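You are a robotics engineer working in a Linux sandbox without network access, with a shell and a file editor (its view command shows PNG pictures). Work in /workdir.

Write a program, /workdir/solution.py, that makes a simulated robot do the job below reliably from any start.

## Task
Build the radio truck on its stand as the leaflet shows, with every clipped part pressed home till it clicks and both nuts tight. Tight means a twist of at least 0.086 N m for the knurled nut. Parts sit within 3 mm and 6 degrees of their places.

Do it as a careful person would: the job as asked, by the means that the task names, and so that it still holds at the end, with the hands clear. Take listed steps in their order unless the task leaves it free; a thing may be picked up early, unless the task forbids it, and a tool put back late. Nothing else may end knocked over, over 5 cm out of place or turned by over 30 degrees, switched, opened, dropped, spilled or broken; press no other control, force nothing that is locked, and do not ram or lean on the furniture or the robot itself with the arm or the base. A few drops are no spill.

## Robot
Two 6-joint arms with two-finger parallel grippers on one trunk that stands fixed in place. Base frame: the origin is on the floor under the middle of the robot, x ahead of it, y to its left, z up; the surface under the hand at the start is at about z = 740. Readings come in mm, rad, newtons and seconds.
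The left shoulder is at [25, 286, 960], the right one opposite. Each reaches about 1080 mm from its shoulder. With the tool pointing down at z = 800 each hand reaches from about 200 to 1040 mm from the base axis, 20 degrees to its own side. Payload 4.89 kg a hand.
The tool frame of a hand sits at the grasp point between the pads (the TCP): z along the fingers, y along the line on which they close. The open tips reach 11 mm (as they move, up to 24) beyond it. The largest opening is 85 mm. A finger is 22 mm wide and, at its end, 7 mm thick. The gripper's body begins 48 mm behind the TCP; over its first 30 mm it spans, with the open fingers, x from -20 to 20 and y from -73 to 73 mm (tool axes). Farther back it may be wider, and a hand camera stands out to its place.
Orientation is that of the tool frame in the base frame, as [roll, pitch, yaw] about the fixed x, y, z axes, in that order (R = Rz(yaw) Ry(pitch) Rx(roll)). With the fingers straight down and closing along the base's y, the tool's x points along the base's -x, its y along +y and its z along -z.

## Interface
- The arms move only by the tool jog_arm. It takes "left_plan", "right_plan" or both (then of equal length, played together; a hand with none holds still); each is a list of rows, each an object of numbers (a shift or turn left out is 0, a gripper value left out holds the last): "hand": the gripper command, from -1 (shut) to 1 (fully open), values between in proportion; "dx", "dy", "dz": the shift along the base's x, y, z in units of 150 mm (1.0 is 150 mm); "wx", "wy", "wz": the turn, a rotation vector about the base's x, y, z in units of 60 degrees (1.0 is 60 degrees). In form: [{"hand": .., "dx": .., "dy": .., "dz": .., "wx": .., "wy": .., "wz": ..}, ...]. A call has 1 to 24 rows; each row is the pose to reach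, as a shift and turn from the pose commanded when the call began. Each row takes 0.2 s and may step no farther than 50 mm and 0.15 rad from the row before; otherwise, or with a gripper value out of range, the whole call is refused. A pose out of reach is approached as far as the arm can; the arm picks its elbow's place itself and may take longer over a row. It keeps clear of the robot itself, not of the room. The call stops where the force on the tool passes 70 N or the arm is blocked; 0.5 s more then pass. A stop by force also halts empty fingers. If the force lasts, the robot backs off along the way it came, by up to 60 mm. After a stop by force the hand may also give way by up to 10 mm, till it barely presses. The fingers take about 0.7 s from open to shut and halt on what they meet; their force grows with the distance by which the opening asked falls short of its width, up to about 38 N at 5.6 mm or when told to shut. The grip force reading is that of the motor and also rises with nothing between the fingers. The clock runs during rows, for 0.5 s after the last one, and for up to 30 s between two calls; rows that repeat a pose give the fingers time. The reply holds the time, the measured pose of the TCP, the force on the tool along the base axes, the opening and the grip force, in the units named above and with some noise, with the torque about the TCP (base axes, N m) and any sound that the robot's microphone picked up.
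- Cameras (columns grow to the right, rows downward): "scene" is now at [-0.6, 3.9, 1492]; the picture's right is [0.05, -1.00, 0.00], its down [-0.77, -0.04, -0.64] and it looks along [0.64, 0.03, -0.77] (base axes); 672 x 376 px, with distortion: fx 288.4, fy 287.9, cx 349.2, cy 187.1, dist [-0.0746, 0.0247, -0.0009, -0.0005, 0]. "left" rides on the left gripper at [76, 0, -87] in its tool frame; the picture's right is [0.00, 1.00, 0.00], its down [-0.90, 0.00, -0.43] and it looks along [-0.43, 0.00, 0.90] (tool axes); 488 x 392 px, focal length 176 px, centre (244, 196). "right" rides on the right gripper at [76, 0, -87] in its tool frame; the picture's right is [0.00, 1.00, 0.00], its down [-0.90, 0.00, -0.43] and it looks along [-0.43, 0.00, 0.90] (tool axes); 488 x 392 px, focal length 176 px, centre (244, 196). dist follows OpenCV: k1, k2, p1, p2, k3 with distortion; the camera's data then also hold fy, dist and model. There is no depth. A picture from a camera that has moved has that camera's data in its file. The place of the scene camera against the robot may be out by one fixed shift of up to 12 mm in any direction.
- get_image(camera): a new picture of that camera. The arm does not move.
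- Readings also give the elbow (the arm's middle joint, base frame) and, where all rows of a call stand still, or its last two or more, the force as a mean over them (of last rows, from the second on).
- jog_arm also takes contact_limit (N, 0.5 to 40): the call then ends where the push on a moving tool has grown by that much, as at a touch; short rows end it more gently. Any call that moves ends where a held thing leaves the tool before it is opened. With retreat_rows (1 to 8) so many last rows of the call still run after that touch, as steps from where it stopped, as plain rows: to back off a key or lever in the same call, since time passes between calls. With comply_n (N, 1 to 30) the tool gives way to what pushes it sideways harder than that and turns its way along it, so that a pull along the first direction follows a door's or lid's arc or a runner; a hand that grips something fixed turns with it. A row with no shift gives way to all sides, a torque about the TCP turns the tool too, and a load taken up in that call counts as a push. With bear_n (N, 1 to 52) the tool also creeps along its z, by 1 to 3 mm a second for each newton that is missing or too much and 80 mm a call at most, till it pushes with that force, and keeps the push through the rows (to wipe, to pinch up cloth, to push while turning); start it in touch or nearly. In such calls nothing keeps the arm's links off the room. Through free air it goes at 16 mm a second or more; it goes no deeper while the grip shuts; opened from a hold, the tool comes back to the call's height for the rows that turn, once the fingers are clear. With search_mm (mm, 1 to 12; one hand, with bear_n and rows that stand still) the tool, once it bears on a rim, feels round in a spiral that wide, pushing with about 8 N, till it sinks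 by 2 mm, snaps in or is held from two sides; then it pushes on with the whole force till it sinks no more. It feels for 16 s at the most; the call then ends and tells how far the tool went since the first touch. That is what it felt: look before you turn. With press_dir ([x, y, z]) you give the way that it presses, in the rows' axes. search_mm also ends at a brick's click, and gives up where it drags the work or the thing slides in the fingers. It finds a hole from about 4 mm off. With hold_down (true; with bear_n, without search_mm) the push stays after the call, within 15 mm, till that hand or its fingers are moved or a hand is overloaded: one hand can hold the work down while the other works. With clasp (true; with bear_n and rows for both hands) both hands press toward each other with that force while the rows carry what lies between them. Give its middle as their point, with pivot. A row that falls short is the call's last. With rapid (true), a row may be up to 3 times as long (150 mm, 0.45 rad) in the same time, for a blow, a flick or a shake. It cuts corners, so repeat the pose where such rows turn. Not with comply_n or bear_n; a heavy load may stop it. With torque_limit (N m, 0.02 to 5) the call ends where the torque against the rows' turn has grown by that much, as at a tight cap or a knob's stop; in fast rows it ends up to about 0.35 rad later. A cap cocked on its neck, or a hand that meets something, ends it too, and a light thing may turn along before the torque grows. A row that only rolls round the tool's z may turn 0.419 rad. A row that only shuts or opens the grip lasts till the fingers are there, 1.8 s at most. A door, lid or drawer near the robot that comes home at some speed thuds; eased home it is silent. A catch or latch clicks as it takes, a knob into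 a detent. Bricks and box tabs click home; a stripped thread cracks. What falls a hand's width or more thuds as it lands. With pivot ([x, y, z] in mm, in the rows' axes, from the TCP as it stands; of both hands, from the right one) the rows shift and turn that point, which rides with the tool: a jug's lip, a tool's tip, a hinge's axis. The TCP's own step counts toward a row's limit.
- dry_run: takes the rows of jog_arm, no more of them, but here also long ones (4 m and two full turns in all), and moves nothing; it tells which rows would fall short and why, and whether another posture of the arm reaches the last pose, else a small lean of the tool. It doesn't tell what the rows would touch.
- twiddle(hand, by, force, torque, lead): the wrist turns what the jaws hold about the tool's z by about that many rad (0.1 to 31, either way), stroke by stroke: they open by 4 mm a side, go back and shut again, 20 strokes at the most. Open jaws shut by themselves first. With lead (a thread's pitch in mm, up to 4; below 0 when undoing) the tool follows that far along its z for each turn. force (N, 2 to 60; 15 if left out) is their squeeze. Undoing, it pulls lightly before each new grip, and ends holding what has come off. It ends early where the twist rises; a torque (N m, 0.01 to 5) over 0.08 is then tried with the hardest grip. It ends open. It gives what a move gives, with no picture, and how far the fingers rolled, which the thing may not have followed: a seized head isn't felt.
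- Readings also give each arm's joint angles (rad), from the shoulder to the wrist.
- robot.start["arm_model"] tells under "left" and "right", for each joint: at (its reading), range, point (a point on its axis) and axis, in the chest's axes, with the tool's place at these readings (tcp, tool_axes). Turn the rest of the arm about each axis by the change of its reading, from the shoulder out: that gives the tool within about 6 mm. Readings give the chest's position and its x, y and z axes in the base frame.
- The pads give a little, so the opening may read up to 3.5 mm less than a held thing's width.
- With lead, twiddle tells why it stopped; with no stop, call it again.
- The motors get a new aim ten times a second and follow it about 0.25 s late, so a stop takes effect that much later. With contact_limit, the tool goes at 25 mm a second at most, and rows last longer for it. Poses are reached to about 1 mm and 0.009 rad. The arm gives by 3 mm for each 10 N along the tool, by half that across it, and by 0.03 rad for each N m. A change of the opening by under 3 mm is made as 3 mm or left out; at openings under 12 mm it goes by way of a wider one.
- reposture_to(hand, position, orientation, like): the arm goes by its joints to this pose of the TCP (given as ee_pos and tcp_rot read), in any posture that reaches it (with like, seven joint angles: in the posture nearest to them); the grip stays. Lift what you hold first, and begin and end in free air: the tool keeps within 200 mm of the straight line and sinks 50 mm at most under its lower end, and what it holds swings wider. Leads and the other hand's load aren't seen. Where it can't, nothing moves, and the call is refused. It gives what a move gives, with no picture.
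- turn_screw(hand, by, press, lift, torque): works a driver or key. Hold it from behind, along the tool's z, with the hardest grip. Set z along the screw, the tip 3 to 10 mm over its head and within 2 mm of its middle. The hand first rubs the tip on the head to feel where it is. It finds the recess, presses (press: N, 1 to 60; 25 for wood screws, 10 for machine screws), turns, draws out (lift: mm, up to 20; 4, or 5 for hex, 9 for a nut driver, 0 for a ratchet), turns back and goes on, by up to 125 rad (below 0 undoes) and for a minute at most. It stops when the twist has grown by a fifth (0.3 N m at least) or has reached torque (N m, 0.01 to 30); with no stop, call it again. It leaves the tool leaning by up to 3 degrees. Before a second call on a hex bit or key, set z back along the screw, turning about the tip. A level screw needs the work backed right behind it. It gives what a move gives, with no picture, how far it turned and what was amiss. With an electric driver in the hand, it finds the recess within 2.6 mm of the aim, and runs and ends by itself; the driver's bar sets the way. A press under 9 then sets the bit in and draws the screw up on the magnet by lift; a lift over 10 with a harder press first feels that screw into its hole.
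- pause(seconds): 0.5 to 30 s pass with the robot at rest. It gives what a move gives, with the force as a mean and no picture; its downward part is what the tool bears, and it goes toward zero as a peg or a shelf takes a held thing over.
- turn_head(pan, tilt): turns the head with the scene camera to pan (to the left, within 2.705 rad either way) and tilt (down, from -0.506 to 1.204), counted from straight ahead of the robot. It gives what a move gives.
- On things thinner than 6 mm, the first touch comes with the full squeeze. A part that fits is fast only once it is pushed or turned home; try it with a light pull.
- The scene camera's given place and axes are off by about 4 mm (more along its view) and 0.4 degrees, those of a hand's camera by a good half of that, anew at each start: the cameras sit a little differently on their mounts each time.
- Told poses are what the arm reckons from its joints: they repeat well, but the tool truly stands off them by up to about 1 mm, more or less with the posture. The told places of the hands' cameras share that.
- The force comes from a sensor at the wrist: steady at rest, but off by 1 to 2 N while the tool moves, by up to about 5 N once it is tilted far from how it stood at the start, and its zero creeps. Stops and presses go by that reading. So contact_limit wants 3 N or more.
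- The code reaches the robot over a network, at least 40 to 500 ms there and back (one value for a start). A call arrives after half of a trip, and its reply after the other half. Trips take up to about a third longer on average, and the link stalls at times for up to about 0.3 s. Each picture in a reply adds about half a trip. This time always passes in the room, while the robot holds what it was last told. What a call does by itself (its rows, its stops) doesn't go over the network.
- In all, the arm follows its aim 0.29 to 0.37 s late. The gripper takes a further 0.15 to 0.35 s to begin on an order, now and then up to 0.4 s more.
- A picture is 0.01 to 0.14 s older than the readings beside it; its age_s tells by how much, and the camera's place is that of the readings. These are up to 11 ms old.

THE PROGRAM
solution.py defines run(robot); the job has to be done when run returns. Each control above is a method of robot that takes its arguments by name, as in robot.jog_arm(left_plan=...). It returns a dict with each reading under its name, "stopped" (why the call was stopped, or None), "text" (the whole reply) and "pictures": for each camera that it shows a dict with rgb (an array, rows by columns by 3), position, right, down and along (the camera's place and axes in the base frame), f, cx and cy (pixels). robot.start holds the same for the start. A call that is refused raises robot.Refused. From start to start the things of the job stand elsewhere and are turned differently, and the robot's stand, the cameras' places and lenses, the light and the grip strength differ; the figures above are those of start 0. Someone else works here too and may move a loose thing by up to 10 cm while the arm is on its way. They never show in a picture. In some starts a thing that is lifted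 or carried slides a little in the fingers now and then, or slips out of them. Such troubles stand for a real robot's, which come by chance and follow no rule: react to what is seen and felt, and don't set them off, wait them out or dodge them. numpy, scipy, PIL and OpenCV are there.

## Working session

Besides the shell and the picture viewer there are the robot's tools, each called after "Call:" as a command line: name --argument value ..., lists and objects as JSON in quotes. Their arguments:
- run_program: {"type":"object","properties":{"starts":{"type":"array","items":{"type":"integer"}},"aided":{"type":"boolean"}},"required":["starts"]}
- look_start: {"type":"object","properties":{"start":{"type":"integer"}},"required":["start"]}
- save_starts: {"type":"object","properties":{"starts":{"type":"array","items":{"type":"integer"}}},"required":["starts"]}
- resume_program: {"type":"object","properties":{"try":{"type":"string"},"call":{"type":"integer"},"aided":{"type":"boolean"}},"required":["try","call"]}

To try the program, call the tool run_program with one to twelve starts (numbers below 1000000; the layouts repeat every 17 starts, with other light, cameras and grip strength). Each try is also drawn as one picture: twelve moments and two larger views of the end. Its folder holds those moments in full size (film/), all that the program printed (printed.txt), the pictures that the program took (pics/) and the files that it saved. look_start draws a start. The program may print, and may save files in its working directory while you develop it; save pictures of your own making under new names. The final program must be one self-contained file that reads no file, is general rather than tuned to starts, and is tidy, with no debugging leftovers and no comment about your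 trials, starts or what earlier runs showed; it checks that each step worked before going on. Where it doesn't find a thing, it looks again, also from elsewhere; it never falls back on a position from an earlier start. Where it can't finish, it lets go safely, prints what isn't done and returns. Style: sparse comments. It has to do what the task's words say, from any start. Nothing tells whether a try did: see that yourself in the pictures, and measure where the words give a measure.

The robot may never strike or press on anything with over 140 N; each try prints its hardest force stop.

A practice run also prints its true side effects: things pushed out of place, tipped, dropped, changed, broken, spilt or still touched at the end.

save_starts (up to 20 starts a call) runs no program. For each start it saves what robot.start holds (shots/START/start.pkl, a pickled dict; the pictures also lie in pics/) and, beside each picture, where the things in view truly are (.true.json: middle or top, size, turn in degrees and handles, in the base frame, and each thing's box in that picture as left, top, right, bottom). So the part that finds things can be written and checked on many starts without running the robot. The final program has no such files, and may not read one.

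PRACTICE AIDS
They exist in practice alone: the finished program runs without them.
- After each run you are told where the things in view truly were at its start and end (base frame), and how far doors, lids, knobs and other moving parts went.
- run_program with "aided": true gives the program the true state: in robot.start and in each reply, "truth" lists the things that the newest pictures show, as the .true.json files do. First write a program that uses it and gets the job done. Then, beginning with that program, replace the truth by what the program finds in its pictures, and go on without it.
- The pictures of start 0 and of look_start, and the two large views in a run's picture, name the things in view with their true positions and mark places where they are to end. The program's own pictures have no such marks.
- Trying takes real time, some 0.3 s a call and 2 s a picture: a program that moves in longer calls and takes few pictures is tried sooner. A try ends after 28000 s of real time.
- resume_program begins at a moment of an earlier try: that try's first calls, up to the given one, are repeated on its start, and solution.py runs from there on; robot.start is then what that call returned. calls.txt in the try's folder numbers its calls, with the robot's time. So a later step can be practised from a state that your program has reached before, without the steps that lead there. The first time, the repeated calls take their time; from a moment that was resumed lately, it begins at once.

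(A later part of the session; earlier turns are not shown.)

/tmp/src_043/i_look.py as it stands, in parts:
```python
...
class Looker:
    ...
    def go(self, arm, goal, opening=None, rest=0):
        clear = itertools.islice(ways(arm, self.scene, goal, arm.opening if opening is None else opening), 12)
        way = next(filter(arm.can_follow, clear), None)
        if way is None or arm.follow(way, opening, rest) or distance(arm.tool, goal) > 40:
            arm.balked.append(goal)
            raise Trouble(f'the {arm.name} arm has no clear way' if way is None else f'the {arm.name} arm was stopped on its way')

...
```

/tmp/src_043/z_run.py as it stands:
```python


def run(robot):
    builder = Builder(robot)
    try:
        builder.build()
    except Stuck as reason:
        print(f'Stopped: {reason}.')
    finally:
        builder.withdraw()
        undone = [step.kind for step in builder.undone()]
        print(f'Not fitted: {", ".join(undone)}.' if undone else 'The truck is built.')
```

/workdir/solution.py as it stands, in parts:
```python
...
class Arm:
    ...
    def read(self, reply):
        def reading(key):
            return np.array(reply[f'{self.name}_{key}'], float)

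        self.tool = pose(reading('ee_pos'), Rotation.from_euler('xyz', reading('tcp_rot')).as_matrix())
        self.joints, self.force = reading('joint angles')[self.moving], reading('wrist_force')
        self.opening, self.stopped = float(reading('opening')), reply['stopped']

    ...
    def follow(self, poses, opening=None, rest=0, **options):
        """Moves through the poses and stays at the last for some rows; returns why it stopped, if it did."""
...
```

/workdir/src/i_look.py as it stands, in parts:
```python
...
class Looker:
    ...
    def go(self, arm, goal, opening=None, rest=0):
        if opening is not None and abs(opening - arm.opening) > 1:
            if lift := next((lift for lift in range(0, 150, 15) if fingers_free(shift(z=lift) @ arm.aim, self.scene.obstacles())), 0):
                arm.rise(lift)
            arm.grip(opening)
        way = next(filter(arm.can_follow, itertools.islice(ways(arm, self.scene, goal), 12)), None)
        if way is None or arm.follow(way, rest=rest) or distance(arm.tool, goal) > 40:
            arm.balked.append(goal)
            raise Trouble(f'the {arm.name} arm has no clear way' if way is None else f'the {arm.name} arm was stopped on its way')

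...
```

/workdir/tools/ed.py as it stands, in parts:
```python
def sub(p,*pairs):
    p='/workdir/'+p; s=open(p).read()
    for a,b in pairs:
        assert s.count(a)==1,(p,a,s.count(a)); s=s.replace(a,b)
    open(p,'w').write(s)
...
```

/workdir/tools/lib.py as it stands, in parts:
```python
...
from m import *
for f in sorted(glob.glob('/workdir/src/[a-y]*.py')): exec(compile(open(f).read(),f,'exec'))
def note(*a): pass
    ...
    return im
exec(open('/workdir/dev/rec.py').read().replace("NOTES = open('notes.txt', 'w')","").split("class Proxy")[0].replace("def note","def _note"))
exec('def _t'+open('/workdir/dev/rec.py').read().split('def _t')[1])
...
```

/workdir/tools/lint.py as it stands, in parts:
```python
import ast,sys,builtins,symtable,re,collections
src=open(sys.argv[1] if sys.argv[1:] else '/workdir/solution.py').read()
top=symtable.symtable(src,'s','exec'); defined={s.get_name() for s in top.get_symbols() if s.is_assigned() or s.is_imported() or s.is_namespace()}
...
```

```bash
cd /workdir; tools/py - <<'E'
from ed import *
sub('src/i_look.py',("abs(opening - arm.opening) > 1:","abs(opening - arm.opening) > 3:"),("arm.follow(way, rest=rest)","arm.follow(way, opening, rest)"))
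E
cat > tools/build.py <<'E'
import sys,glob,re
parts=[open(f).read() for f in sorted(glob.glob('/workdir/src/[a-y]*.py'))]
if len(sys.argv)>1 and sys.argv[1]!='-o': parts+=[open('/workdir/dev/rec.py').read()]+[open(f'/workdir/dev/{n}.py').read() for n in sys.argv[1:]]
else:
    parts.append(open('/workdir/src/z_run.py').read())
    parts=[re.sub(r'(?m)^ *(note|checkpoint)\(.*\n','',p) for p in parts]
out=sys.argv[2] if sys.argv[1:2]==['-o'] else '/workdir/solution.py'
open(out,'w').write(''.join(parts))
compile(''.join(parts),'solution.py','exec')
E
tools/py tools/build.py -o /tmp/tidy.py; wc /tmp/tidy.py; grep -n "note(\|fmt(\|checkpoint\|\.index\b" /tmp/tidy.py; cat tools/lint.py | head -30; cat src/c_vision.py
```

```text
  2042  13105 106722 /tmp/tidy.py
import ast,sys,builtins,symtable,re,collections
src=open(sys.argv[1] if sys.argv[1:] else '/workdir/solution.py').read()
top=symtable.symtable(src,'s','exec'); defined={s.get_name() for s in top.get_symbols() if s.is_assigned() or s.is_imported() or s.is_namespace()}
def walk(t,path):
    for s in t.get_symbols():
        n=s.get_name()
        if s.is_global() and s.is_referenced() and n not in defined and not hasattr(builtins,n): print('undefined',n,path)
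        if t.get_type()=='function' and s.is_local() and not s.is_referenced() and not n.startswith(('_','.')) and not any(n in c.get_frees() for c in allkids(t) if c.get_type()=='function'): print('unused local',n,path)
    for c in t.get_children(): walk(c,path+'.'+c.get_name())
def allkids(t):
    for c in t.get_children(): yield c; yield from allkids(c)
walk(top,'')
tree=ast.parse(src); words=collections.Counter(re.findall(r'\w+',src))
for n in ast.walk(tree):
    if isinstance(n,(ast.FunctionDef,ast.ClassDef)) and words[n.name]<2: print('unused def',n.name)
for n in defined:
    if words[n]<2: print('unused global',n)
attrs=collections.Counter(n.attr for n in ast.walk(tree) if isinstance(n,ast.Attribute) and isinstance(n.value,ast.Name) and n.value.id in('self','scene','arm','thing','step','plan','view'))
known={n.attr for n in ast.walk(tree) if isinstance(n,ast.Attribute) and isinstance(n.ctx,ast.Store)}|{n.name for n in ast.walk(tree) if isinstance(n,ast.FunctionDef)}
print('attrs never set:',[a for a in attrs if a not in known]); print('longest line',max(map(len,src.split('\n'))),'lines',src.count('\n'))


# ---------------------------------------------------------------- pictures

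# Mean, spread and correlations of log red/green, log green/blue and log brightness, counted from those of the wood.
PALETTE = {
    WOOD: ((0.01, -0.01, -0.05), (0.04, 0.05, 0.25), (0.38, -0.14, -0.18)),
    BLACK: ((-0.12, -0.3, -0.71), (0.05, 0.09, 0.36), (0.73, -0.4, -0.41)),
    GREY: ((-0.15, -0.34, 0.02), (0.05, 0.08, 0.41), (0.75, 0, 0)),
    WHITE: ((-0.13, -0.27, 0.37), (0.04, 0.09, 0.32), (0.71, -0.38, -0.39)),
    RED: ((0.75, -0.14, -0.39), (0.22, 0.15, 0.45), (0.45, -0.62, -0.72)),
    ORANGE: ((0.4, 0.4, -0.22), (0.08, 0.16, 0.39), (0.76, -0.65, -0.62)),
    YELLOW: ((0.07, 0.7, -0.21), (0.06, 0.36, 0.38), (0.46, -0.57, -0.12)),
    GREEN: ((-0.6, 0.18, -0.5), (0.18, 0.13, 0.4), (0, -0.31, -0.71)),
    BLUE: ((-0.56, -0.71, -0.16), (0.16, 0.16, 0.33), (0.77, 0, -0.09)),
    PURPLE: ((0.15, -0.9, -0.14), (0.08, 0.2, 0.33), (-0.59, -0.31, -0.28)),
}
FULL = 100
CAMERA = shift(76, 0, -87) @ turn(EZ, 90) @ turn(EX, -25.5)


def sample(image, pixels):
    flat = pixels.astype(np.float32).reshape(-1, 2)
    padded = np.resize(flat, (-(-len(flat) // 1024), 1024, 2))
    values = cv2.remap(image, padded, None, cv2.INTER_LINEAR)
    return values.reshape((-1,) + image.shape[2:])[:len(flat)].reshape(pixels.shape[:-1] + image.shape[2:])


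class View:
    """A picture of a hand's camera. The mount is that camera's error of place, shared by all its views."""

    def __init__(self, picture, mount, tool, opening):
        axes = Rotation.from_matrix(np.stack([picture['right'], picture['down'], picture['along']], 1)).as_matrix()
        self.told = pose(tool[:3, 3], axes @ CAMERA[:3, :3].T) @ CAMERA
        self.mount, self.tool = mount, tool
        self.focal, self.centre = picture['f'], np.array([picture['cx'], picture['cy']]) - 0.5
        self.rgb = np.asarray(picture['rgb'])
        covered = np.zeros(self.rgb.shape[:2], np.uint8)
        for points, _ in gripper(round(opening)).pieces[:-3]:
            shape = cv2.convexHull((self.project(apply(tool, points)).clip(-999, 999) * 16).astype(np.int32))
            cv2.fillConvexPoly(covered, shape, 1, shift=4)
        covered[[0, -1]] = covered[:, [0, -1]] = 1
        self.free = 1 - cv2.dilate(covered, np.ones((3, 3), np.uint8))

    @property
    def camera(self):
        return self.told @ nudged(np.eye(4), self.mount)

    def tones(self):
        return cv2.GaussianBlur(np.sqrt(self.rgb.astype(np.float32) + 6), (0, 0), 0.6)

    def pixels(self, local):
        return self.centre + self.focal * local[..., :2] / np.maximum(local[..., 2:], 1e-3)

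    def project(self, points):
        return self.pixels(apply(inverse(self.camera), points))

    def cells(self, pixels):
        height, width = self.free.shape
        return (pixels[..., 1] + 0.5).clip(0, height - 1).astype(int) * width + (pixels[..., 0] + 0.5).clip(0, width - 1).astype(int)

    def sees(self, points):
        return self.free.ravel()[self.cells(self.project(points))] > 0

    def evidence(self):
        """For each colour and pixel: from -FULL (surely another colour) to FULL (surely this one); 0 where hidden."""
        shades = self.shades()
        odds = np.zeros((len(PALETTE), shades.shape[1]), np.float32)
        for colour, (mean, spread, (a, b, c)) in PALETTE.items():
            root = np.linalg.inv(np.linalg.cholesky(np.outer(spread, spread) * [[1, a, b], [a, 1, c], [b, c, 1]])).astype(np.float32)
            squares = ((root @ (shades - np.float32(mean)[:, None])) ** 2).sum(0)
            odds[colour] = (1 + squares / 8) ** -5.5 * np.prod(root.diagonal())
        rest = odds[WOOD] + 0.01 * odds[1:].sum(0) + 0.1
        evidence = (odds - rest) / (odds + rest)
        evidence[BLACK] = 2 * odds[BLACK] / (odds[BLACK] + rest + 0.1 * odds[WHITE]) - 1
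        return (np.vstack([evidence, evidence[GREY].clip(-0.3), 0 * rest, 0 * rest]) * self.free.ravel() * FULL).astype(np.int8)

    def shades(self):
        """The colour's tints against the wood of the whole picture, its brightness against the wood close by."""
        logs = np.log(cv2.GaussianBlur(self.rgb.astype(np.float32), (0, 0), 0.7) + 8).transpose(2, 0, 1)
        shades = np.stack([logs[0] - logs[1], logs[1] - logs[2], logs.mean(0)])
        wooden = (abs(shades[0] - 0.15) < 0.2) & (abs(shades[1] - 0.4) < 0.25) & (shades[2] > 3.6) & (self.free > 0)
        shades -= np.float32(np.median(shades[:, wooden], axis=1) if wooden.sum() > 500 else (0.14, 0.35, 4.8))[:, None, None]
        wooden = ((abs(shades[0]) < 0.1) & (abs(shades[1]) < 0.13) & (self.free > 0)).astype(np.float32)
        sums = cv2.resize(np.dstack([wooden * shades[2], wooden]), None, fx=1 / 8, fy=1 / 8, interpolation=cv2.INTER_AREA)
        sums = cv2.GaussianBlur(sums, (0, 0), 1.2) + 0.05 * cv2.GaussianBlur(sums, (0, 0), 5)
        shades[2] -= cv2.resize(sums[..., 0] / (sums[..., 1] + 1e-3), self.free.shape[::-1])
        return shades.reshape(3, -1)

    def draw(self, solid, place, margin=0):
        """The pixels round a solid, and the colour and the face that it shows in each of them (-1: none)."""
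        relative = inverse(place) @ self.camera
        corners = self.project(apply(place, solid.corners))
        low = np.floor(corners.min(0) - margin).clip(0, self.free.shape[::-1]).astype(int)
        high = np.ceil(corners.max(0) + margin + 1).clip(0, self.free.shape[::-1]).astype(int)
        pixels = np.stack(np.meshgrid(np.arange(low[0], high[0]), np.arange(low[1], high[1])), -1)
        rays = np.c_[(pixels.reshape(-1, 2) - self.centre) / self.focal, np.ones(pixels.size // 2)]
        faces = solid.cast(relative[:3, 3], rays @ relative[:3, :3].T)[1].reshape(pixels.shape[:2])
        return self.cells(pixels), np.where(faces < 0, -1, solid.colours[faces]), faces

    def explain(self, solid, place):
        """Takes a known thing out of the colour evidence."""
        cells, colours, _ = self.draw(solid, place, 2)
        if cells.size:
            matched = (colours >= 0) & (self.evidence[colours, cells] > -FULL / 2)
            self.evidence[:, cells[cv2.dilate(matched.astype(np.uint8), np.ones((3, 3), np.uint8)) > 0]] = 0


def nearest_views(views, point, count):
    seeing = [view for view in views if view.sees(point + 12 * np.array([EX, -EX, EY, -EY])).all()]
    return sorted(seeing, key=lambda view: np.linalg.norm(view.camera[:3, 3] - point))[:count]


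# ---------------------------------------------------------------- finding a pose by its colours

def likeness(solid, axes, places, views, count):
    """For many poses at once: the area (mm2) that has the right colour less the area that has not."""
    points, normals, colours = (values[:count] for values in solid.skin[:3])
    total = np.zeros(len(axes))
    for view in views:
        camera = view.camera
        turned = (camera[:3, :3].T @ axes).astype(np.float32)
        moved = ((places - camera[:3, 3]) @ camera[:3, :3]).astype(np.float32)
        local = points @ turned.transpose(0, 2, 1) + moved[:, None]
        facing = -np.einsum('hij,hi->hj', turned, moved) @ normals.T - (normals * points).sum(1)
        matches = view.evidence[colours, view.cells(view.pixels(local))]
        total += (facing.clip(0) * matches).sum(1) / np.linalg.norm(moved, axis=1)
    return total * solid.skin[3] / (len(points) * FULL * len(views))


def settle(solid, axes, places, floor):
    """Lowers or raises the poses till they rest on the floor."""
    points = solid.skin[0][:120] @ axes.transpose(0, 2, 1) + places[:, None]
    return places + np.outer((floor(points) - points[..., 2]).max(1), EZ)


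def climb(solid, axes, places, views, spread, floor=None, rounds=10):
    """Improves each pose by random steps that shrink; the spread gives their first size (mm, rad)."""
    tries = 48
    for size in np.geomspace(1, 0.2, rounds):
        steps = RANDOM.normal(size=(len(axes), tries, 6)) * spread * size
        steps[:, 0] = 0
        turned = rotation(steps[..., 3:].reshape(-1, 3)) @ axes.repeat(tries, 0)
        moved = (places + axes @ solid.middle).repeat(tries, 0) + steps[..., :3].reshape(-1, 3) - turned @ solid.middle
        scores = likeness(solid, turned, settle(solid, turned, moved, floor) if floor else moved, views, 160).reshape(-1, tries)
        step = np.take_along_axis(steps, np.argsort(-scores, 1)[:, :5, None], 1).mean(1)
        middles, axes = places + axes @ solid.middle + step[:, :3], rotation(step[:, 3:]) @ axes
        places = middles - axes @ solid.middle
        places = settle(solid, axes, places, floor) if floor else places
    return axes, places, likeness(solid, axes, places, views, 500)


def search(solid, colour, ups, point, views, floor, tries=500, lean=1.0):
    """The best pose for each side that may lie upward, of a solid that covers this point; best first."""
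    flat = np.array([swing(up, EZ) for up in ups]).repeat(tries, 0)
    axes = rotation(RANDOM.normal(size=(len(flat), 3)) * (0.12, 0.12, 0) * lean) @ rotation(np.outer(RANDOM.uniform(0, 2 * np.pi, len(flat)), EZ)) @ flat
    anchors = RANDOM.choice(solid.skin[0][solid.skin[2] == colour], len(flat))
    anchors += RANDOM.uniform(size=(len(flat), 1)) ** 2 * (solid.middle - anchors)
    places = settle(solid, axes, point - np.einsum('hij,hj->hi', axes, anchors), floor)
    scores = likeness(solid, axes, places, views, 60).reshape(len(ups), tries)
    seeds = (np.argsort(-scores, 1)[:, :2] + tries * np.arange(len(ups))[:, None]).ravel()
    stride, twist = 1 + solid.radius / 20, min(0.25, 0.05 + 4 / solid.radius)
    axes, places, scores = climb(solid, axes[seeds], places[seeds], views, (stride, stride, 0, twist * lean, twist * lean, twist), floor)
    return [(scores[i], pose(places[i], axes[i])) for i in np.argsort(-scores)]


def blobs(colour, grid, views, size, count, allowed=True):
    """The points of a grid (3 mm) where the views agree most on a patch of this colour and size."""
    total, weight = np.zeros(grid.shape[:2], np.float32), np.full(grid.shape[:2], 0.2, np.float32)
    for view in views:
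        local = apply(inverse(view.camera), grid).astype(np.float32)
        cells = view.cells(view.pixels(local))
        nearness = view.free.ravel()[cells] * (9e4 / (local ** 2).sum(-1)).clip(0, 2) ** 2
        total, weight = total + nearness * view.evidence[colour, cells] / FULL, weight + nearness
    agreed = (total / weight + 0.5).clip(0)
    agreed = (cv2.GaussianBlur(agreed, (0, 0), size / 9) - 0.8 * cv2.GaussianBlur(agreed, (0, 0), size / 3)) * allowed
    width = 2 * int(size / 3) + 1
    peaks = np.argwhere((agreed == cv2.dilate(agreed, np.ones((width, width), np.uint8))) & (agreed > 0.08))
    return [grid[i, j] for i, j in sorted(peaks, key=lambda peak: -agreed[tuple(peak)])[:count]]


def agreement(solid, place, views):
    """The shares of a solid's picture that match in colour, and of its rim that wrongly have its main colour."""
    inside, outside = [], []
    for view in views:
        cells, colours, _ = view.draw(solid, place, 4)
        if (colours >= 0).any():
            shown = (view.free.ravel()[cells] > 0)
            away = cv2.distanceTransform((colours < 0).astype(np.uint8), cv2.DIST_L2, 3)
            inside.append(view.evidence[colours, cells][shown & (colours >= 0) & (colours < ANY)])
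            outside.append(view.evidence[np.bincount(colours[colours >= 0]).argmax(), cells][shown & (away > 1.5) & (away < 4)])
    inside, outside = np.concatenate(inside + [[0]]), np.concatenate(outside + [[0]])
    return float(inside.mean() / FULL), float(outside.clip(0).mean() / FULL)


def holes_seen(solid, place, views, dark):
    """From -1 to 1: whether the holes and slots that should show are so much darker than the face round them."""
    total = 0.0
    for view in views:
        cells, colours, faces = view.draw(solid, place)
        holes = (colours == HOLE) & (view.free.ravel()[cells] > 0)
        if holes.any():
            level = solid.planes[faces, :3] @ solid.planes[np.bincount(faces[holes]).argmax(), :3] > 0.9
            around = (cv2.dilate(holes.astype(np.uint8), np.ones((5, 5), np.uint8)) > 0) & (colours >= 0) & level & ~holes
            shades = np.log(view.tones.reshape(-1, 3)[cells]).mean(2) * 2
            contrast = shades[around].mean() - shades[holes].mean() if around.any() else dark
            total += min(holes.sum() / 10, 1) * np.clip(contrast / dark - 1, -1, 1)
    return total / len(views)


# ---------------------------------------------------------------- refining a pose by its edges

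Edges = collections.namedtuple('Edges', 'points local slope offset weight length strength')
Fit = collections.namedtuple('Fit', 'place support length')


def find_edges(solid, place, view, reach, screens=()):
    """Looks across each edge of the solid, within reach pixels, for the edge in the picture."""
    relative = inverse(view.camera) @ place
    points, across, length, _ = solid.outline(inverse(relative)[:3, 3], 0.3)
    local = apply(relative, points)
    pixels = view.pixels(local)
    normal = (view.pixels(apply(relative, points + across * 0.1)) - pixels) / 0.1
    length, normal = np.minimum(length * np.linalg.norm(normal, axis=1) / 3, 1), unit(normal)
    shown = local[:, 2] > 20
    for side in (-reach, 0, reach) if solid is not PADS else ():
        shown &= view.free.ravel()[view.cells(pixels + side * normal)] > 0
    for screen, screen_place in screens:
        eye = apply(inverse(screen_place), view.camera[:3, 3])
        shown[shown] = screen.cast(eye, apply(inverse(screen_place) @ place, points[shown]) - eye)[0] > 0.99
    if shown.sum() < 3:
        return None
    points, local, pixels, normal, length = (values[shown] for values in (points, local, pixels, normal, length))
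    steps = np.arange(-reach - 1, reach + 1.01, 0.5)
    lines = pixels[:, None] + normal[:, None] * steps[:, None]
    profile = sum(sample(view.tones, lines + normal[:, None, ::-1] * (side, -side)) for side in (-0.8, 0, 0.8)) / 3
    contrast, steps = np.linalg.norm(profile[:, 2:] - profile[:, :-2], axis=2), steps[1:-1]
    peaks = (contrast[:, 1:-1] >= contrast[:, 2:]) & (contrast[:, 1:-1] > contrast[:, :-2])
    rows, common, width = np.arange(len(points)), np.zeros(len(points)), min(reach, 3)
    if reach > width:
        # From far off, the edges first vote on a shift that they have in common.
        shifts = np.array([(u, v) for u in steps for v in steps if np.hypot(u, v) <= reach - 1])
        votes = length @ np.sqrt(contrast)[rows[:, None], np.rint(2 * (normal @ shifts.T - steps[0])).astype(int)]
        common, width = normal @ shifts[votes.argmax()], 2
    best = (peaks * contrast[:, 1:-1] * np.exp(-((steps[1:-1] - common[:, None]) / width) ** 2)).argmax(1)
    before, peak, after = (contrast[rows, best + k] for k in range(3))
    strength = peaks[rows, best] * np.minimum(peak / 1.2, 1) ** 2
    offset = (steps[best + 1] + 0.25 * (before - after) / np.minimum(before - 2 * peak + after, -1e-6)) * peaks[rows, best]
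    slope = np.c_[normal, -(normal * local[:, :2]).sum(1) / local[:, 2]] * view.focal / local[:, 2:]
    return Edges(points, local, slope, offset, strength * length / (1 + (3 * (offset - common) / width) ** 2), length, strength)


def refine(solid, place, views, spread=(20, 20, 20, 0.5, 0.5, 0.5), reaches=(4, 3, 3, 2, 2, 1.5), screens=(), calibrate=False,
           expected=None, frame=np.eye(3)):
    """The pose that lays the solid's edges on those in the views, and the share of them that then coincide, and their length.

    The spread tells how far (mm, rad; along the frame's axes) it may lie from the expected pose. To calibrate
    is to fit the mount of the views' camera as well, helped by the open fingers.
    """
    expected = place if expected is None else expected
    axes = np.kron(np.eye(2), frame)
    prior = np.zeros((12, 12))
    prior[:6, :6] = axes @ np.diag(np.array(spread, float) ** -2) @ axes.T
    prior[6:, 6:] = np.diag(np.repeat((3, 0.008) if calibrate else (1e-6, 1e-6), 3) ** -2)
    for reach in reaches:
        matrix, vector = prior.copy(), -prior @ np.r_[difference(place, expected), views[0].mount * calibrate]
        found = [(view, edges) for view in views if (edges := find_edges(solid, place, view, reach, screens))]
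        for view, edges in found:
            slope = edges.slope @ view.camera[:3, :3].T
            rows = np.c_[slope, np.cross(edges.points @ place[:3, :3].T, slope), -edges.slope, -np.cross(edges.local, edges.slope)]
            normal, pull = (rows.T * edges.weight) @ rows, (rows.T * edges.weight) @ edges.offset
            # Each view may itself be out of place by a fraction of a millimetre.
            give = normal[:, :3] @ np.linalg.inv(normal[:3, :3] + np.eye(3) / 0.25 ** 2)
            matrix, vector = matrix + normal - give @ normal[:3], vector + pull - give @ pull[:3]
        for view in views if calibrate else ():
            edges = find_edges(PADS, view.told @ inverse(CAMERA), view, reach)
            rows = -np.c_[edges.slope, np.cross(edges.local, edges.slope)]
            matrix[6:, 6:] += (rows.T * edges.weight) @ rows / len(views)
            vector[6:] += (rows.T * edges.weight) @ edges.offset / len(views)
        step = np.linalg.solve(matrix, vector)
        place = nudged(place, step[:6])
        views[0].mount += step[6:] * calibrate
    length = sum(edges.length.sum() for _, edges in found) + 1e-6
    return Fit(place, sum(edges.length * np.sqrt(edges.strength) @ np.exp(-edges.offset ** 2) for _, edges in found) / length, length)
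```

```bash
cd /workdir; tools/py tools/build.py full; tools/py tools/lint.py /tmp/tidy.py | grep -v "unused local" ; df -h /workdir | tail -1; du -sh runs
```

```text
undefined solid .top
undefined place .top
unused def run
unused global run
attrs never set: ['seat', 'arm', 'grasp', 'start', 'catch', 'end', 'entry', 'tolist', 'cost']
longest line 198 lines 2042
/dev/vda        252G   11G   71G  13% /
8.5G	runs
```

Call:
run_program --starts '[200,201,202,203,204,205,206,207,208,209,210,211]'

```text
start 200: the program ran to its end; ended at 2318 s after 980 calls; force stops 0; side effects: none; picture: runs/044_start200/film.png
truly, at the start (base frame, mm): geared axle middle [825.0, 315.0, 784.0], turned -90.0 degrees; plain axle middle [825.0, 400.0, 784.0], turned -90.0 degrees; battery pack middle [553.0, 410.0, 749.0], turned 27.0 degrees; battery strap middle [807.0, 210.0, 760.0], turned 121.0 degrees; truck body middle [922.0, -247.0, 783.0], turned 38.0 degrees; truck motor middle [752.0, 510.0, 766.0], turned -34.0 degrees; axle keeper middle [842.0, 487.0, 766.0], turned 133.0 degrees; axle keeper middle [615.0, 298.0, 766.0], turned 15.0 degrees; steering servo middle [677.0, 485.0, 760.0], turned -19.0 degrees; receiver middle [655.0, 555.0, 748.0], turned -70.0 degrees; knurled nut middle [696.0, 319.0, 760.0], turned 110.0 degrees; knurled nut middle [518.0, 97.0, 746.0], turned 136.0 degrees; bumper middle [553.0, -103.0, 748.0], turned -32.0 degrees; bumper middle [590.0, 116.0, 756.0], turned 136.0 degrees; post stopper middle [653.0, 232.0, 761.0], turned -129.0 degrees; post stopper middle [666.0, 122.0, 761.0], turned -59.0 degrees
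truly, at the end (base frame, mm): geared axle middle [732.0, 178.0, 794.0], turned -89.0 degrees; plain axle middle [734.0, 5.0, 794.0], turned 91.0 degrees; truck body middle [733.0, 90.0, 831.0], turned -90.0 degrees; bumper middle [733.0, 219.0, 789.0], turned -90.0 degrees; bumper middle [734.0, -39.0, 789.0], turned 90.0 degrees; post stopper middle [733.0, 196.0, 832.0], turned -114.0 degrees; spoiler middle [733.0, 166.0, 842.0], turned -90.0 degrees; lamp bar middle [733.0, 86.0, 861.0], turned -90.0 degrees; aerial tube middle [760.0, 24.0, 888.0], turned -52.0 degrees
undone []

start 201: the program ran to its end; ended at 3098 s after 1472 calls; force stops 0; side effects: none; picture: runs/044_start201/film.png
truly, at the start (base frame, mm): geared axle middle [725.0, 265.0, 784.0], turned -90.0 degrees; plain axle middle [771.0, 393.0, 784.0], turned 41.0 degrees; battery pack middle [482.0, 448.0, 749.0], turned 88.0 degrees; battery strap middle [567.0, -61.0, 760.0], turned 91.0 degrees; truck body middle [743.0, -265.0, 784.0], turned -90.0 degrees; truck motor middle [633.0, 414.0, 766.0], turned 167.0 degrees; axle keeper middle [444.0, 219.0, 750.0], turned 141.0 degrees; axle keeper middle [754.0, 189.0, 766.0], turned 91.0 degrees; steering servo middle [492.0, 303.0, 751.0], turned 108.0 degrees; receiver middle [475.0, 109.0, 748.0], turned 27.0 degrees; knurled nut middle [695.0, 212.0, 760.0], turned 156.0 degrees; knurled nut middle [767.0, 127.0, 760.0], turned -130.0 degrees; bumper middle [480.0, 33.0, 755.0], turned -50.0 degrees; bumper middle [710.0, -14.0, 762.0], turned -129.0 degrees; post stopper middle [498.0, -99.0, 747.0], turned 93.0 degrees; post stopper middle [788.0, -2.0, 761.0], turned -32.0 degrees
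truly, at the end (base frame, mm): geared axle middle [634.0, 129.0, 794.0], turned -90.0 degrees; plain axle middle [633.0, -44.0, 794.0], turned -90.0 degrees; truck body middle [634.0, 40.0, 831.0], turned -90.0 degrees; bumper middle [634.0, 169.0, 789.0], turned 90.0 degrees; bumper middle [633.0, -89.0, 789.0], turned -90.0 degrees; post stopper middle [633.0, -64.0, 832.0], turned -26.0 degrees; spoiler middle [634.0, 116.0, 842.0], turned -90.0 degrees; lamp bar middle [634.0, 36.0, 861.0], turned -90.0 degrees; aerial tube middle [661.0, -26.0, 888.0], turned -145.0 degrees
undone []

start 202: the program ran to its end; ended at 2920 s after 1283 calls; force stops 0; side effects: none; picture: runs/044_start202/film.png
truly, at the start (base frame, mm): geared axle middle [725.0, 215.0, 784.0], turned -90.0 degrees; plain axle middle [566.0, 248.0, 784.0], turned 70.0 degrees; battery pack middle [599.0, 487.0, 749.0], turned 155.0 degrees; battery strap middle [718.0, 77.0, 760.0], turned 59.0 degrees; truck body middle [743.0, -315.0, 784.0], turned -90.0 degrees; truck motor middle [539.0, 139.0, 766.0], turned 123.0 degrees; axle keeper middle [489.0, 341.0, 759.0], turned -88.0 degrees; axle keeper middle [781.0, 381.0, 766.0], turned 21.0 degrees; steering servo middle [513.0, 69.0, 760.0], turned -99.0 degrees; receiver middle [635.0, 353.0, 762.0], turned -115.0 degrees; knurled nut middle [488.0, 4.0, 746.0], turned 153.0 degrees; knurled nut middle [679.0, -299.0, 760.0], turned -140.0 degrees; bumper middle [533.0, -438.0, 762.0], turned 162.0 degrees; bumper middle [826.0, -301.0, 756.0], turned -58.0 degrees; post stopper middle [584.0, -8.0, 761.0], turned 61.0 degrees; post stopper middle [512.0, -355.0, 761.0], turned 97.0 degrees
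truly, at the end (base frame, mm): geared axle middle [632.0, 78.0, 794.0], turned -89.0 degrees; plain axle middle [633.0, -95.0, 794.0], turned -89.0 degrees; truck body middle [633.0, -10.0, 831.0], turned -90.0 degrees; bumper middle [632.0, 119.0, 789.0], turned -89.0 degrees; bumper middle [634.0, -139.0, 789.0], turned 91.0 degrees; post stopper middle [633.0, 96.0, 832.0], turned 110.0 degrees; post stopper middle [634.0, -114.0, 832.0], turned 130.0 degrees; spoiler middle [632.0, 66.0, 842.0], turned -89.0 degrees; lamp bar middle [633.0, -14.0, 861.0], turned -89.0 degrees; aerial tube middle [660.0, -76.0, 888.0], turned -1.0 degrees
undone []

start 203: the program ran to its end; ended at 1918 s after 967 calls; force stops 0; side effects: none; picture: runs/044_start203/film.png
truly, at the start (base frame, mm): geared axle middle [788.0, 351.0, 784.0], turned 151.0 degrees; plain axle middle [445.0, 358.0, 770.0], turned 168.0 degrees; battery pack middle [726.0, 484.0, 763.0], turned 121.0 degrees; battery strap middle [796.0, 58.0, 760.0], turned -96.0 degrees; truck body middle [819.0, -319.0, 783.0], turned 126.0 degrees; truck motor middle [652.0, 516.0, 752.0], turned -67.0 degrees; axle keeper middle [510.0, 93.0, 759.0], turned 64.0 degrees; axle keeper middle [581.0, 513.0, 750.0], turned -92.0 degrees; steering servo middle [555.0, 354.0, 760.0], turned -149.0 degrees; receiver middle [726.0, 88.0, 762.0], turned -99.0 degrees; knurled nut middle [793.0, -119.0, 760.0], turned -45.0 degrees; knurled nut middle [507.0, 16.0, 760.0], turned 57.0 degrees; bumper middle [542.0, -361.0, 762.0], turned -57.0 degrees; bumper middle [594.0, -237.0, 762.0], turned 88.0 degrees; post stopper middle [640.0, -136.0, 761.0], turned -173.0 degrees; post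 stopper middle [776.0, 177.0, 761.0], turned -118.0 degrees
truly, at the end (base frame, mm): geared axle middle [632.0, 128.0, 794.0], turned -89.0 degrees; plain axle middle [634.0, -45.0, 794.0], turned 91.0 degrees; truck body middle [634.0, 39.0, 831.0], turned -90.0 degrees; bumper middle [633.0, 169.0, 789.0], turned 90.0 degrees; bumper middle [634.0, -89.0, 789.0], turned 91.0 degrees; post stopper middle [633.0, 146.0, 832.0], turned -113.0 degrees; spoiler middle [633.0, 115.0, 842.0], turned -90.0 degrees; lamp bar middle [634.0, 35.0, 861.0], turned -89.0 degrees; aerial tube middle [661.0, -26.0, 888.0], turned -8.0 degrees
undone []

start 204: the program ran to its end; ended at 2247 s after 1047 calls; force stops 0; side effects: none; picture: runs/044_start204/film.png
truly, at the start (base frame, mm): geared axle middle [643.0, 257.0, 784.0], turned -7.0 degrees; plain axle middle [546.0, 477.0, 778.0], turned -17.0 degrees; battery pack middle [450.0, 255.0, 762.0], turned 134.0 degrees; battery strap middle [750.0, 391.0, 760.0], turned -97.0 degrees; truck body middle [783.0, -307.0, 780.0], turned -119.0 degrees; truck motor middle [472.0, 368.0, 766.0], turned 88.0 degrees; axle keeper middle [499.0, 95.0, 766.0], turned 31.0 degrees; axle keeper middle [467.0, 470.0, 759.0], turned 171.0 degrees; steering servo middle [427.0, 333.0, 755.0], turned 109.0 degrees; receiver middle [429.0, 75.0, 748.0], turned 174.0 degrees; knurled nut middle [406.0, -38.0, 746.0], turned 69.0 degrees; bumper middle [559.0, -204.0, 762.0], turned 159.0 degrees; bumper middle [449.0, -282.0, 760.0], turned -71.0 degrees; post stopper middle [640.0, -230.0, 761.0], turned 103.0 degrees; post stopper middle [495.0, -32.0, 761.0], turned 117.0 degrees; spoiler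 middle [567.0, -285.0, 771.0], turned 113.0 degrees
truly, at the end (base frame, mm): geared axle middle [584.0, 129.0, 794.0], turned -90.0 degrees; plain axle middle [583.0, -44.0, 794.0], turned -90.0 degrees; battery pack middle [584.0, 49.0, 790.0], turned 90.0 degrees; battery strap middle [584.0, 49.0, 806.0], turned 90.0 degrees; truck body middle [584.0, 41.0, 831.0], turned -90.0 degrees; truck motor middle [584.0, 108.0, 794.0], turned -90.0 degrees; axle keeper middle [583.0, -45.0, 809.0], turned -90.0 degrees; axle keeper middle [584.0, 128.0, 809.0], turned 90.0 degrees; receiver middle [598.0, -15.0, 789.0], turned 90.0 degrees; knurled nut middle [583.0, 87.0, 809.0], turned 99.0 degrees; bumper middle [583.0, -89.0, 789.0], turned 90.0 degrees; bumper middle [584.0, 169.0, 789.0], turned 90.0 degrees; post stopper middle [584.0, 146.0, 832.0], turned 145.0 degrees; post stopper middle [583.0, -64.0, 832.0], turned 91.0 degrees; spoiler middle [584.0, 117.0, 842.0], turned -90.0 degrees; lamp bar middle [584.0, 37.0, 861.0], turned -90.0 degrees
undone []

start 205: the program ran to its end; ended at 2576 s after 1123 calls; force stops 0; side effects: none; picture: runs/044_start205/film.png
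truly, at the start (base frame, mm): geared axle middle [725.0, 215.0, 784.0], turned -90.0 degrees; plain axle middle [815.0, 315.0, 778.0], turned 109.0 degrees; battery pack middle [461.0, 206.0, 749.0], turned -15.0 degrees; battery strap middle [735.0, -126.0, 760.0], turned -53.0 degrees; truck body middle [816.0, -340.0, 783.0], turned 136.0 degrees; truck motor middle [531.0, 364.0, 766.0], turned -42.0 degrees; axle keeper middle [469.0, -25.0, 752.0], turned -46.0 degrees; axle keeper middle [597.0, 427.0, 759.0], turned -164.0 degrees; steering servo middle [466.0, 277.0, 746.0], turned -147.0 degrees; receiver middle [545.0, 16.0, 762.0], turned -95.0 degrees; knurled nut middle [458.0, 156.0, 746.0], turned 66.0 degrees; knurled nut middle [672.0, -309.0, 760.0], turned 179.0 degrees; bumper middle [487.0, -257.0, 748.0], turned 3.0 degrees; bumper middle [541.0, -409.0, 762.0], turned 6.0 degrees; post stopper middle [560.0, 107.0, 761.0], turned 151.0 degrees; post stopper middle [675.0, 132.0, 761.0], turned -37.0 degrees
truly, at the end (base frame, mm): geared axle middle [632.0, 79.0, 794.0], turned -89.0 degrees; plain axle middle [635.0, -94.0, 794.0], turned 91.0 degrees; truck body middle [634.0, -9.0, 831.0], turned -90.0 degrees; bumper middle [633.0, 120.0, 789.0], turned 90.0 degrees; bumper middle [634.0, -138.0, 789.0], turned 90.0 degrees; post stopper middle [633.0, 97.0, 832.0], turned -174.0 degrees; post stopper middle [634.0, -113.0, 832.0], turned 134.0 degrees; spoiler middle [633.0, 67.0, 842.0], turned -89.0 degrees; lamp bar middle [634.0, -13.0, 861.0], turned -90.0 degrees; aerial tube middle [661.0, -75.0, 888.0], turned -131.0 degrees
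undone []

start 206: the program ran to its end; ended at 3392 s after 1576 calls; force stops 0; side effects: none; picture: runs/044_start206/film.png
truly, at the start (base frame, mm): geared axle middle [450.0, 191.0, 770.0], turned -166.0 degrees; plain axle middle [725.0, 300.0, 784.0], turned -90.0 degrees; battery pack middle [477.0, 384.0, 756.0], turned 49.0 degrees; battery strap middle [545.0, 30.0, 760.0], turned 58.0 degrees; truck body middle [743.0, -315.0, 784.0], turned -90.0 degrees; truck motor middle [750.0, 372.0, 766.0], turned 170.0 degrees; axle keeper middle [675.0, 440.0, 759.0], turned 130.0 degrees; axle keeper middle [587.0, 200.0, 766.0], turned 165.0 degrees; steering servo middle [501.0, 457.0, 746.0], turned -9.0 degrees; receiver middle [546.0, 464.0, 753.0], turned 161.0 degrees; knurled nut middle [543.0, 145.0, 760.0], turned 79.0 degrees; knurled nut middle [576.0, -252.0, 760.0], turned -41.0 degrees; bumper middle [477.0, 7.0, 748.0], turned -37.0 degrees; bumper middle [479.0, -89.0, 749.0], turned 65.0 degrees; post stopper middle [678.0, -313.0, 761.0], turned 129.0 degrees; spoiler middle [834.0, -328.0, 757.0], turned -9.0 degrees
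truly, at the end (base frame, mm): geared axle middle [632.0, 78.0, 794.0], turned -90.0 degrees; plain axle middle [634.0, -95.0, 794.0], turned 91.0 degrees; battery pack middle [633.0, -2.0, 790.0], turned -90.0 degrees; battery strap middle [633.0, -2.0, 806.0], turned -90.0 degrees; truck body middle [633.0, -10.0, 831.0], turned -90.0 degrees; axle keeper middle [633.0, 78.0, 809.0], turned 90.0 degrees; knurled nut middle [633.0, 37.0, 809.0], turned 18.0 degrees; bumper middle [633.0, 119.0, 789.0], turned -90.0 degrees; bumper middle [634.0, -139.0, 789.0], turned 90.0 degrees; spoiler middle [633.0, 66.0, 842.0], turned -90.0 degrees; lamp bar middle [633.0, -14.0, 861.0], turned -90.0 degrees; aerial tube middle [660.0, -76.0, 888.0], turned -29.0 degrees
undone []

start 207: the program ran to its end; ended at 2348 s after 1161 calls; force stops 0; side effects: none; picture: runs/044_start207/film.png
truly, at the start (base frame, mm): geared axle middle [510.0, 355.0, 770.0], turned 177.0 degrees; plain axle middle [802.0, 83.0, 784.0], turned -163.0 degrees; battery pack middle [685.0, 333.0, 763.0], turned 166.0 degrees; battery strap middle [547.0, 165.0, 759.0], turned -3.0 degrees; truck body middle [793.0, -315.0, 784.0], turned -90.0 degrees; truck motor middle [502.0, 228.0, 752.0], turned 50.0 degrees; axle keeper middle [804.0, 428.0, 766.0], turned 113.0 degrees; axle keeper middle [798.0, 200.0, 766.0], turned -57.0 degrees; steering servo middle [750.0, 301.0, 760.0], turned 83.0 degrees; receiver middle [535.0, 121.0, 748.0], turned -11.0 degrees; knurled nut middle [621.0, 80.0, 760.0], turned 75.0 degrees; bumper middle [704.0, -218.0, 762.0], turned -32.0 degrees; bumper middle [814.0, -41.0, 762.0], turned 2.0 degrees; post stopper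 middle [642.0, -145.0, 761.0], turned 78.0 degrees; post stopper middle [573.0, -216.0, 761.0], turned 95.0 degrees; spoiler middle [712.0, -342.0, 771.0], turned -169.0 degrees
truly, at the end (base frame, mm): geared axle middle [683.0, 78.0, 794.0], turned -90.0 degrees; plain axle middle [684.0, -95.0, 794.0], turned 91.0 degrees; battery pack middle [683.0, -1.0, 790.0], turned 90.0 degrees; battery strap middle [683.0, -2.0, 806.0], turned -90.0 degrees; truck body middle [684.0, -10.0, 831.0], turned -90.0 degrees; truck motor middle [684.0, 58.0, 794.0], turned 89.0 degrees; axle keeper middle [683.0, -95.0, 809.0], turned 90.0 degrees; axle keeper middle [683.0, 78.0, 809.0], turned -90.0 degrees; steering servo middle [667.0, -65.0, 796.0], turned -90.0 degrees; receiver middle [698.0, -65.0, 789.0], turned -90.0 degrees; knurled nut middle [683.0, 37.0, 809.0], turned 168.0 degrees; knurled nut middle [683.0, -41.0, 809.0], turned -77.0 degrees; bumper middle [683.0, -139.0, 789.0], turned 90.0 degrees; bumper middle [683.0, 119.0, 789.0], turned 90.0 degrees; spoiler middle [684.0, 66.0, 842.0], turned -90.0 degrees; lamp bar middle [684.0, -14.0, 861.0], turned -90.0 degrees
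undone []

start 208: the program ran to its end; ended at 3019 s after 1460 calls; force stops 0; side effects: none; picture: runs/044_start208/film.png
truly, at the start (base frame, mm): geared axle middle [825.0, 315.0, 784.0], turned -90.0 degrees; plain axle middle [872.0, 442.0, 784.0], turned -128.0 degrees; battery pack middle [588.0, 202.0, 758.0], turned 168.0 degrees; battery strap middle [796.0, 195.0, 760.0], turned -116.0 degrees; truck body middle [844.0, -262.0, 784.0], turned -91.0 degrees; truck motor middle [672.0, 618.0, 752.0], turned -86.0 degrees; axle keeper middle [592.0, 339.0, 752.0], turned -1.0 degrees; axle keeper middle [563.0, 426.0, 752.0], turned 107.0 degrees; steering servo middle [865.0, 159.0, 760.0], turned -45.0 degrees; receiver middle [657.0, 223.0, 762.0], turned -88.0 degrees; knurled nut middle [807.0, 68.0, 760.0], turned 74.0 degrees; knurled nut middle [726.0, -78.0, 760.0], turned 155.0 degrees; bumper middle [656.0, -161.0, 762.0], turned -69.0 degrees; bumper middle [593.0, -18.0, 757.0], turned -38.0 degrees; post stopper middle [548.0, 1.0, 747.0], turned -66.0 degrees; spoiler middle [725.0, -240.0, 771.0], turned -135.0 degrees
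truly, at the end (base frame, mm): geared axle middle [732.0, 178.0, 794.0], turned -89.0 degrees; plain axle middle [733.0, 6.0, 794.0], turned 91.0 degrees; truck body middle [733.0, 91.0, 831.0], turned -90.0 degrees; bumper middle [733.0, 219.0, 789.0], turned -89.0 degrees; bumper middle [734.0, -39.0, 789.0], turned -90.0 degrees; post stopper middle [734.0, -14.0, 832.0], turned -62.0 degrees; spoiler middle [854.0, -185.0, 771.0], turned 148.0 degrees; lamp bar middle [733.0, 87.0, 861.0], turned -90.0 degrees; aerial tube middle [761.0, 25.0, 888.0], turned -60.0 degrees
undone ['spoiler']

start 209: the program ran to its end; ended at 2520 s after 1048 calls; force stops 0; side effects: none; picture: runs/044_start209/film.png
truly, at the start (base frame, mm): geared axle middle [566.0, 264.0, 778.0], turned -86.0 degrees; plain axle middle [844.0, 534.0, 778.0], turned -1.0 degrees; battery pack middle [636.0, 511.0, 763.0], turned -175.0 degrees; battery strap middle [843.0, 246.0, 760.0], turned 97.0 degrees; truck body middle [872.0, -266.0, 784.0], turned -118.0 degrees; truck motor middle [788.0, 355.0, 766.0], turned 99.0 degrees; axle keeper middle [592.0, 359.0, 759.0], turned -68.0 degrees; axle keeper middle [749.0, 562.0, 752.0], turned -97.0 degrees; steering servo middle [614.0, 457.0, 760.0], turned 167.0 degrees; receiver middle [795.0, 254.0, 762.0], turned 14.0 degrees; knurled nut middle [538.0, 37.0, 746.0], turned 131.0 degrees; knurled nut middle [674.0, 155.0, 760.0], turned -128.0 degrees; bumper middle [636.0, 88.0, 762.0], turned -148.0 degrees; bumper middle [612.0, -297.0, 762.0], turned -13.0 degrees; post stopper middle [841.0, -44.0, 761.0], turned -176.0 degrees; post stopper middle [811.0, -15.0, 761.0], turned -13.0 degrees
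truly, at the end (base frame, mm): geared axle middle [733.0, 179.0, 794.0], turned -89.0 degrees; plain axle middle [734.0, 6.0, 794.0], turned -90.0 degrees; battery pack middle [733.0, 99.0, 790.0], turned 90.0 degrees; battery strap middle [733.0, 99.0, 806.0], turned 90.0 degrees; truck body middle [734.0, 91.0, 831.0], turned -90.0 degrees; axle keeper middle [733.0, 178.0, 809.0], turned 90.0 degrees; steering servo middle [717.0, 35.0, 796.0], turned -90.0 degrees; receiver middle [748.0, 35.0, 789.0], turned -90.0 degrees; knurled nut middle [733.0, 137.0, 809.0], turned 89.0 degrees; bumper middle [733.0, -39.0, 789.0], turned -90.0 degrees; bumper middle [733.0, 219.0, 789.0], turned -90.0 degrees; spoiler middle [734.0, 167.0, 842.0], turned -90.0 degrees; lamp bar middle [734.0, 87.0, 861.0], turned -90.0 degrees; aerial tube middle [761.0, 25.0, 888.0], turned 7.0 degrees
undone []

start 210: the program ran to its end; ended at 2583 s after 1238 calls; force stops 0; side effects: none; picture: runs/044_start210/film.png
truly, at the start (base frame, mm): geared axle middle [417.0, 251.0, 778.0], turned -79.0 degrees; plain axle middle [702.0, 437.0, 784.0], turned -101.0 degrees; battery pack middle [696.0, 525.0, 763.0], turned -25.0 degrees; battery strap middle [669.0, -28.0, 760.0], turned -101.0 degrees; truck body middle [696.0, -243.0, 784.0], turned 88.0 degrees; truck motor middle [502.0, 566.0, 752.0], turned 63.0 degrees; axle keeper middle [566.0, 441.0, 765.0], turned -176.0 degrees; axle keeper middle [427.0, 109.0, 752.0], turned 165.0 degrees; steering servo middle [652.0, 212.0, 760.0], turned 129.0 degrees; receiver middle [483.0, 378.0, 762.0], turned -105.0 degrees; knurled nut middle [717.0, 187.0, 760.0], turned -60.0 degrees;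 knurled nut middle [702.0, 144.0, 760.0], turned -100.0 degrees; bumper middle [516.0, 99.0, 762.0], turned -83.0 degrees; bumper middle [432.0, -121.0, 756.0], turned 67.0 degrees; post stopper middle [766.0, -169.0, 747.0], turned -158.0 degrees; spoiler middle [470.0, -200.0, 771.0], turned -67.0 degrees
truly, at the end (base frame, mm): geared axle middle [582.0, 178.0, 794.0], turned -89.0 degrees; plain axle middle [585.0, 5.0, 794.0], turned 91.0 degrees; battery pack middle [583.0, 98.0, 790.0], turned -89.0 degrees; battery strap middle [583.0, 98.0, 806.0], turned -89.0 degrees; truck body middle [583.0, 90.0, 831.0], turned -89.0 degrees; axle keeper middle [584.0, 5.0, 809.0], turned 91.0 degrees; steering servo middle [568.0, 35.0, 796.0], turned -90.0 degrees; receiver middle [599.0, 35.0, 789.0], turned 90.0 degrees; knurled nut middle [583.0, 59.0, 809.0], turned -174.0 degrees; bumper middle [584.0, -39.0, 789.0], turned -90.0 degrees; bumper middle [582.0, 219.0, 789.0], turned 91.0 degrees; post stopper middle [584.0, -14.0, 832.0], turned 112.0 degrees; spoiler middle [582.0, 166.0, 842.0], turned -89.0 degrees; lamp bar middle [583.0, 86.0, 861.0], turned -89.0 degrees; aerial tube middle [611.0, 24.0, 888.0], turned 132.0 degrees
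undone []

start 211: the program ran to its end; ended at 2339 s after 1166 calls; force stops 0; side effects: none; picture: runs/044_start211/film.png
truly, at the start (base frame, mm): geared axle middle [675.0, 215.0, 784.0], turned -90.0 degrees; plain axle middle [403.0, 310.0, 777.0], turned 117.0 degrees; battery pack middle [498.0, 462.0, 757.0], turned -107.0 degrees; battery strap middle [499.0, 40.0, 760.0], turned 37.0 degrees; truck body middle [784.0, -348.0, 782.0], turned 170.0 degrees; truck motor middle [633.0, 437.0, 766.0], turned -96.0 degrees; axle keeper middle [408.0, 4.0, 752.0], turned 40.0 degrees; axle keeper middle [610.0, 298.0, 766.0], turned 100.0 degrees; steering servo middle [422.0, 151.0, 746.0], turned -109.0 degrees; receiver middle [778.0, 299.0, 748.0], turned 114.0 degrees; knurled nut middle [475.0, 146.0, 760.0], turned 77.0 degrees; knurled nut middle [720.0, 82.0, 760.0], turned 32.0 degrees; bumper middle [413.0, -79.0, 748.0], turned 170.0 degrees; bumper middle [651.0, -133.0, 762.0], turned 176.0 degrees; post stopper middle [750.0, -176.0, 761.0], turned -147.0 degrees; post stopper middle [590.0, -447.0, 761.0], turned -176.0 degrees
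truly, at the end (base frame, mm): geared axle middle [584.0, 78.0, 794.0], turned -89.0 degrees; plain axle middle [584.0, -95.0, 794.0], turned 90.0 degrees; battery pack middle [583.0, -2.0, 790.0], turned 90.0 degrees; battery strap middle [583.0, -3.0, 806.0], turned -90.0 degrees; truck body middle [584.0, -11.0, 831.0], turned -90.0 degrees; truck motor middle [583.0, 58.0, 794.0], turned -89.0 degrees; axle keeper middle [584.0, -95.0, 809.0], turned -90.0 degrees; axle keeper middle [583.0, 78.0, 809.0], turned 90.0 degrees; steering servo middle [568.0, -65.0, 796.0], turned -90.0 degrees; receiver middle [599.0, -65.0, 789.0], turned -90.0 degrees; knurled nut middle [583.0, 37.0, 809.0], turned -17.0 degrees; knurled nut middle [583.0, -41.0, 809.0], turned -58.0 degrees; bumper middle [584.0, -139.0, 789.0], turned -90.0 degrees; bumper middle [583.0, 119.0, 789.0], turned -90.0 degrees; post stopper middle [584.0, -114.0, 832.0], turned -40.0 degrees; spoiler middle [583.0, 65.0, 842.0], turned -90.0 degrees
undone []
```

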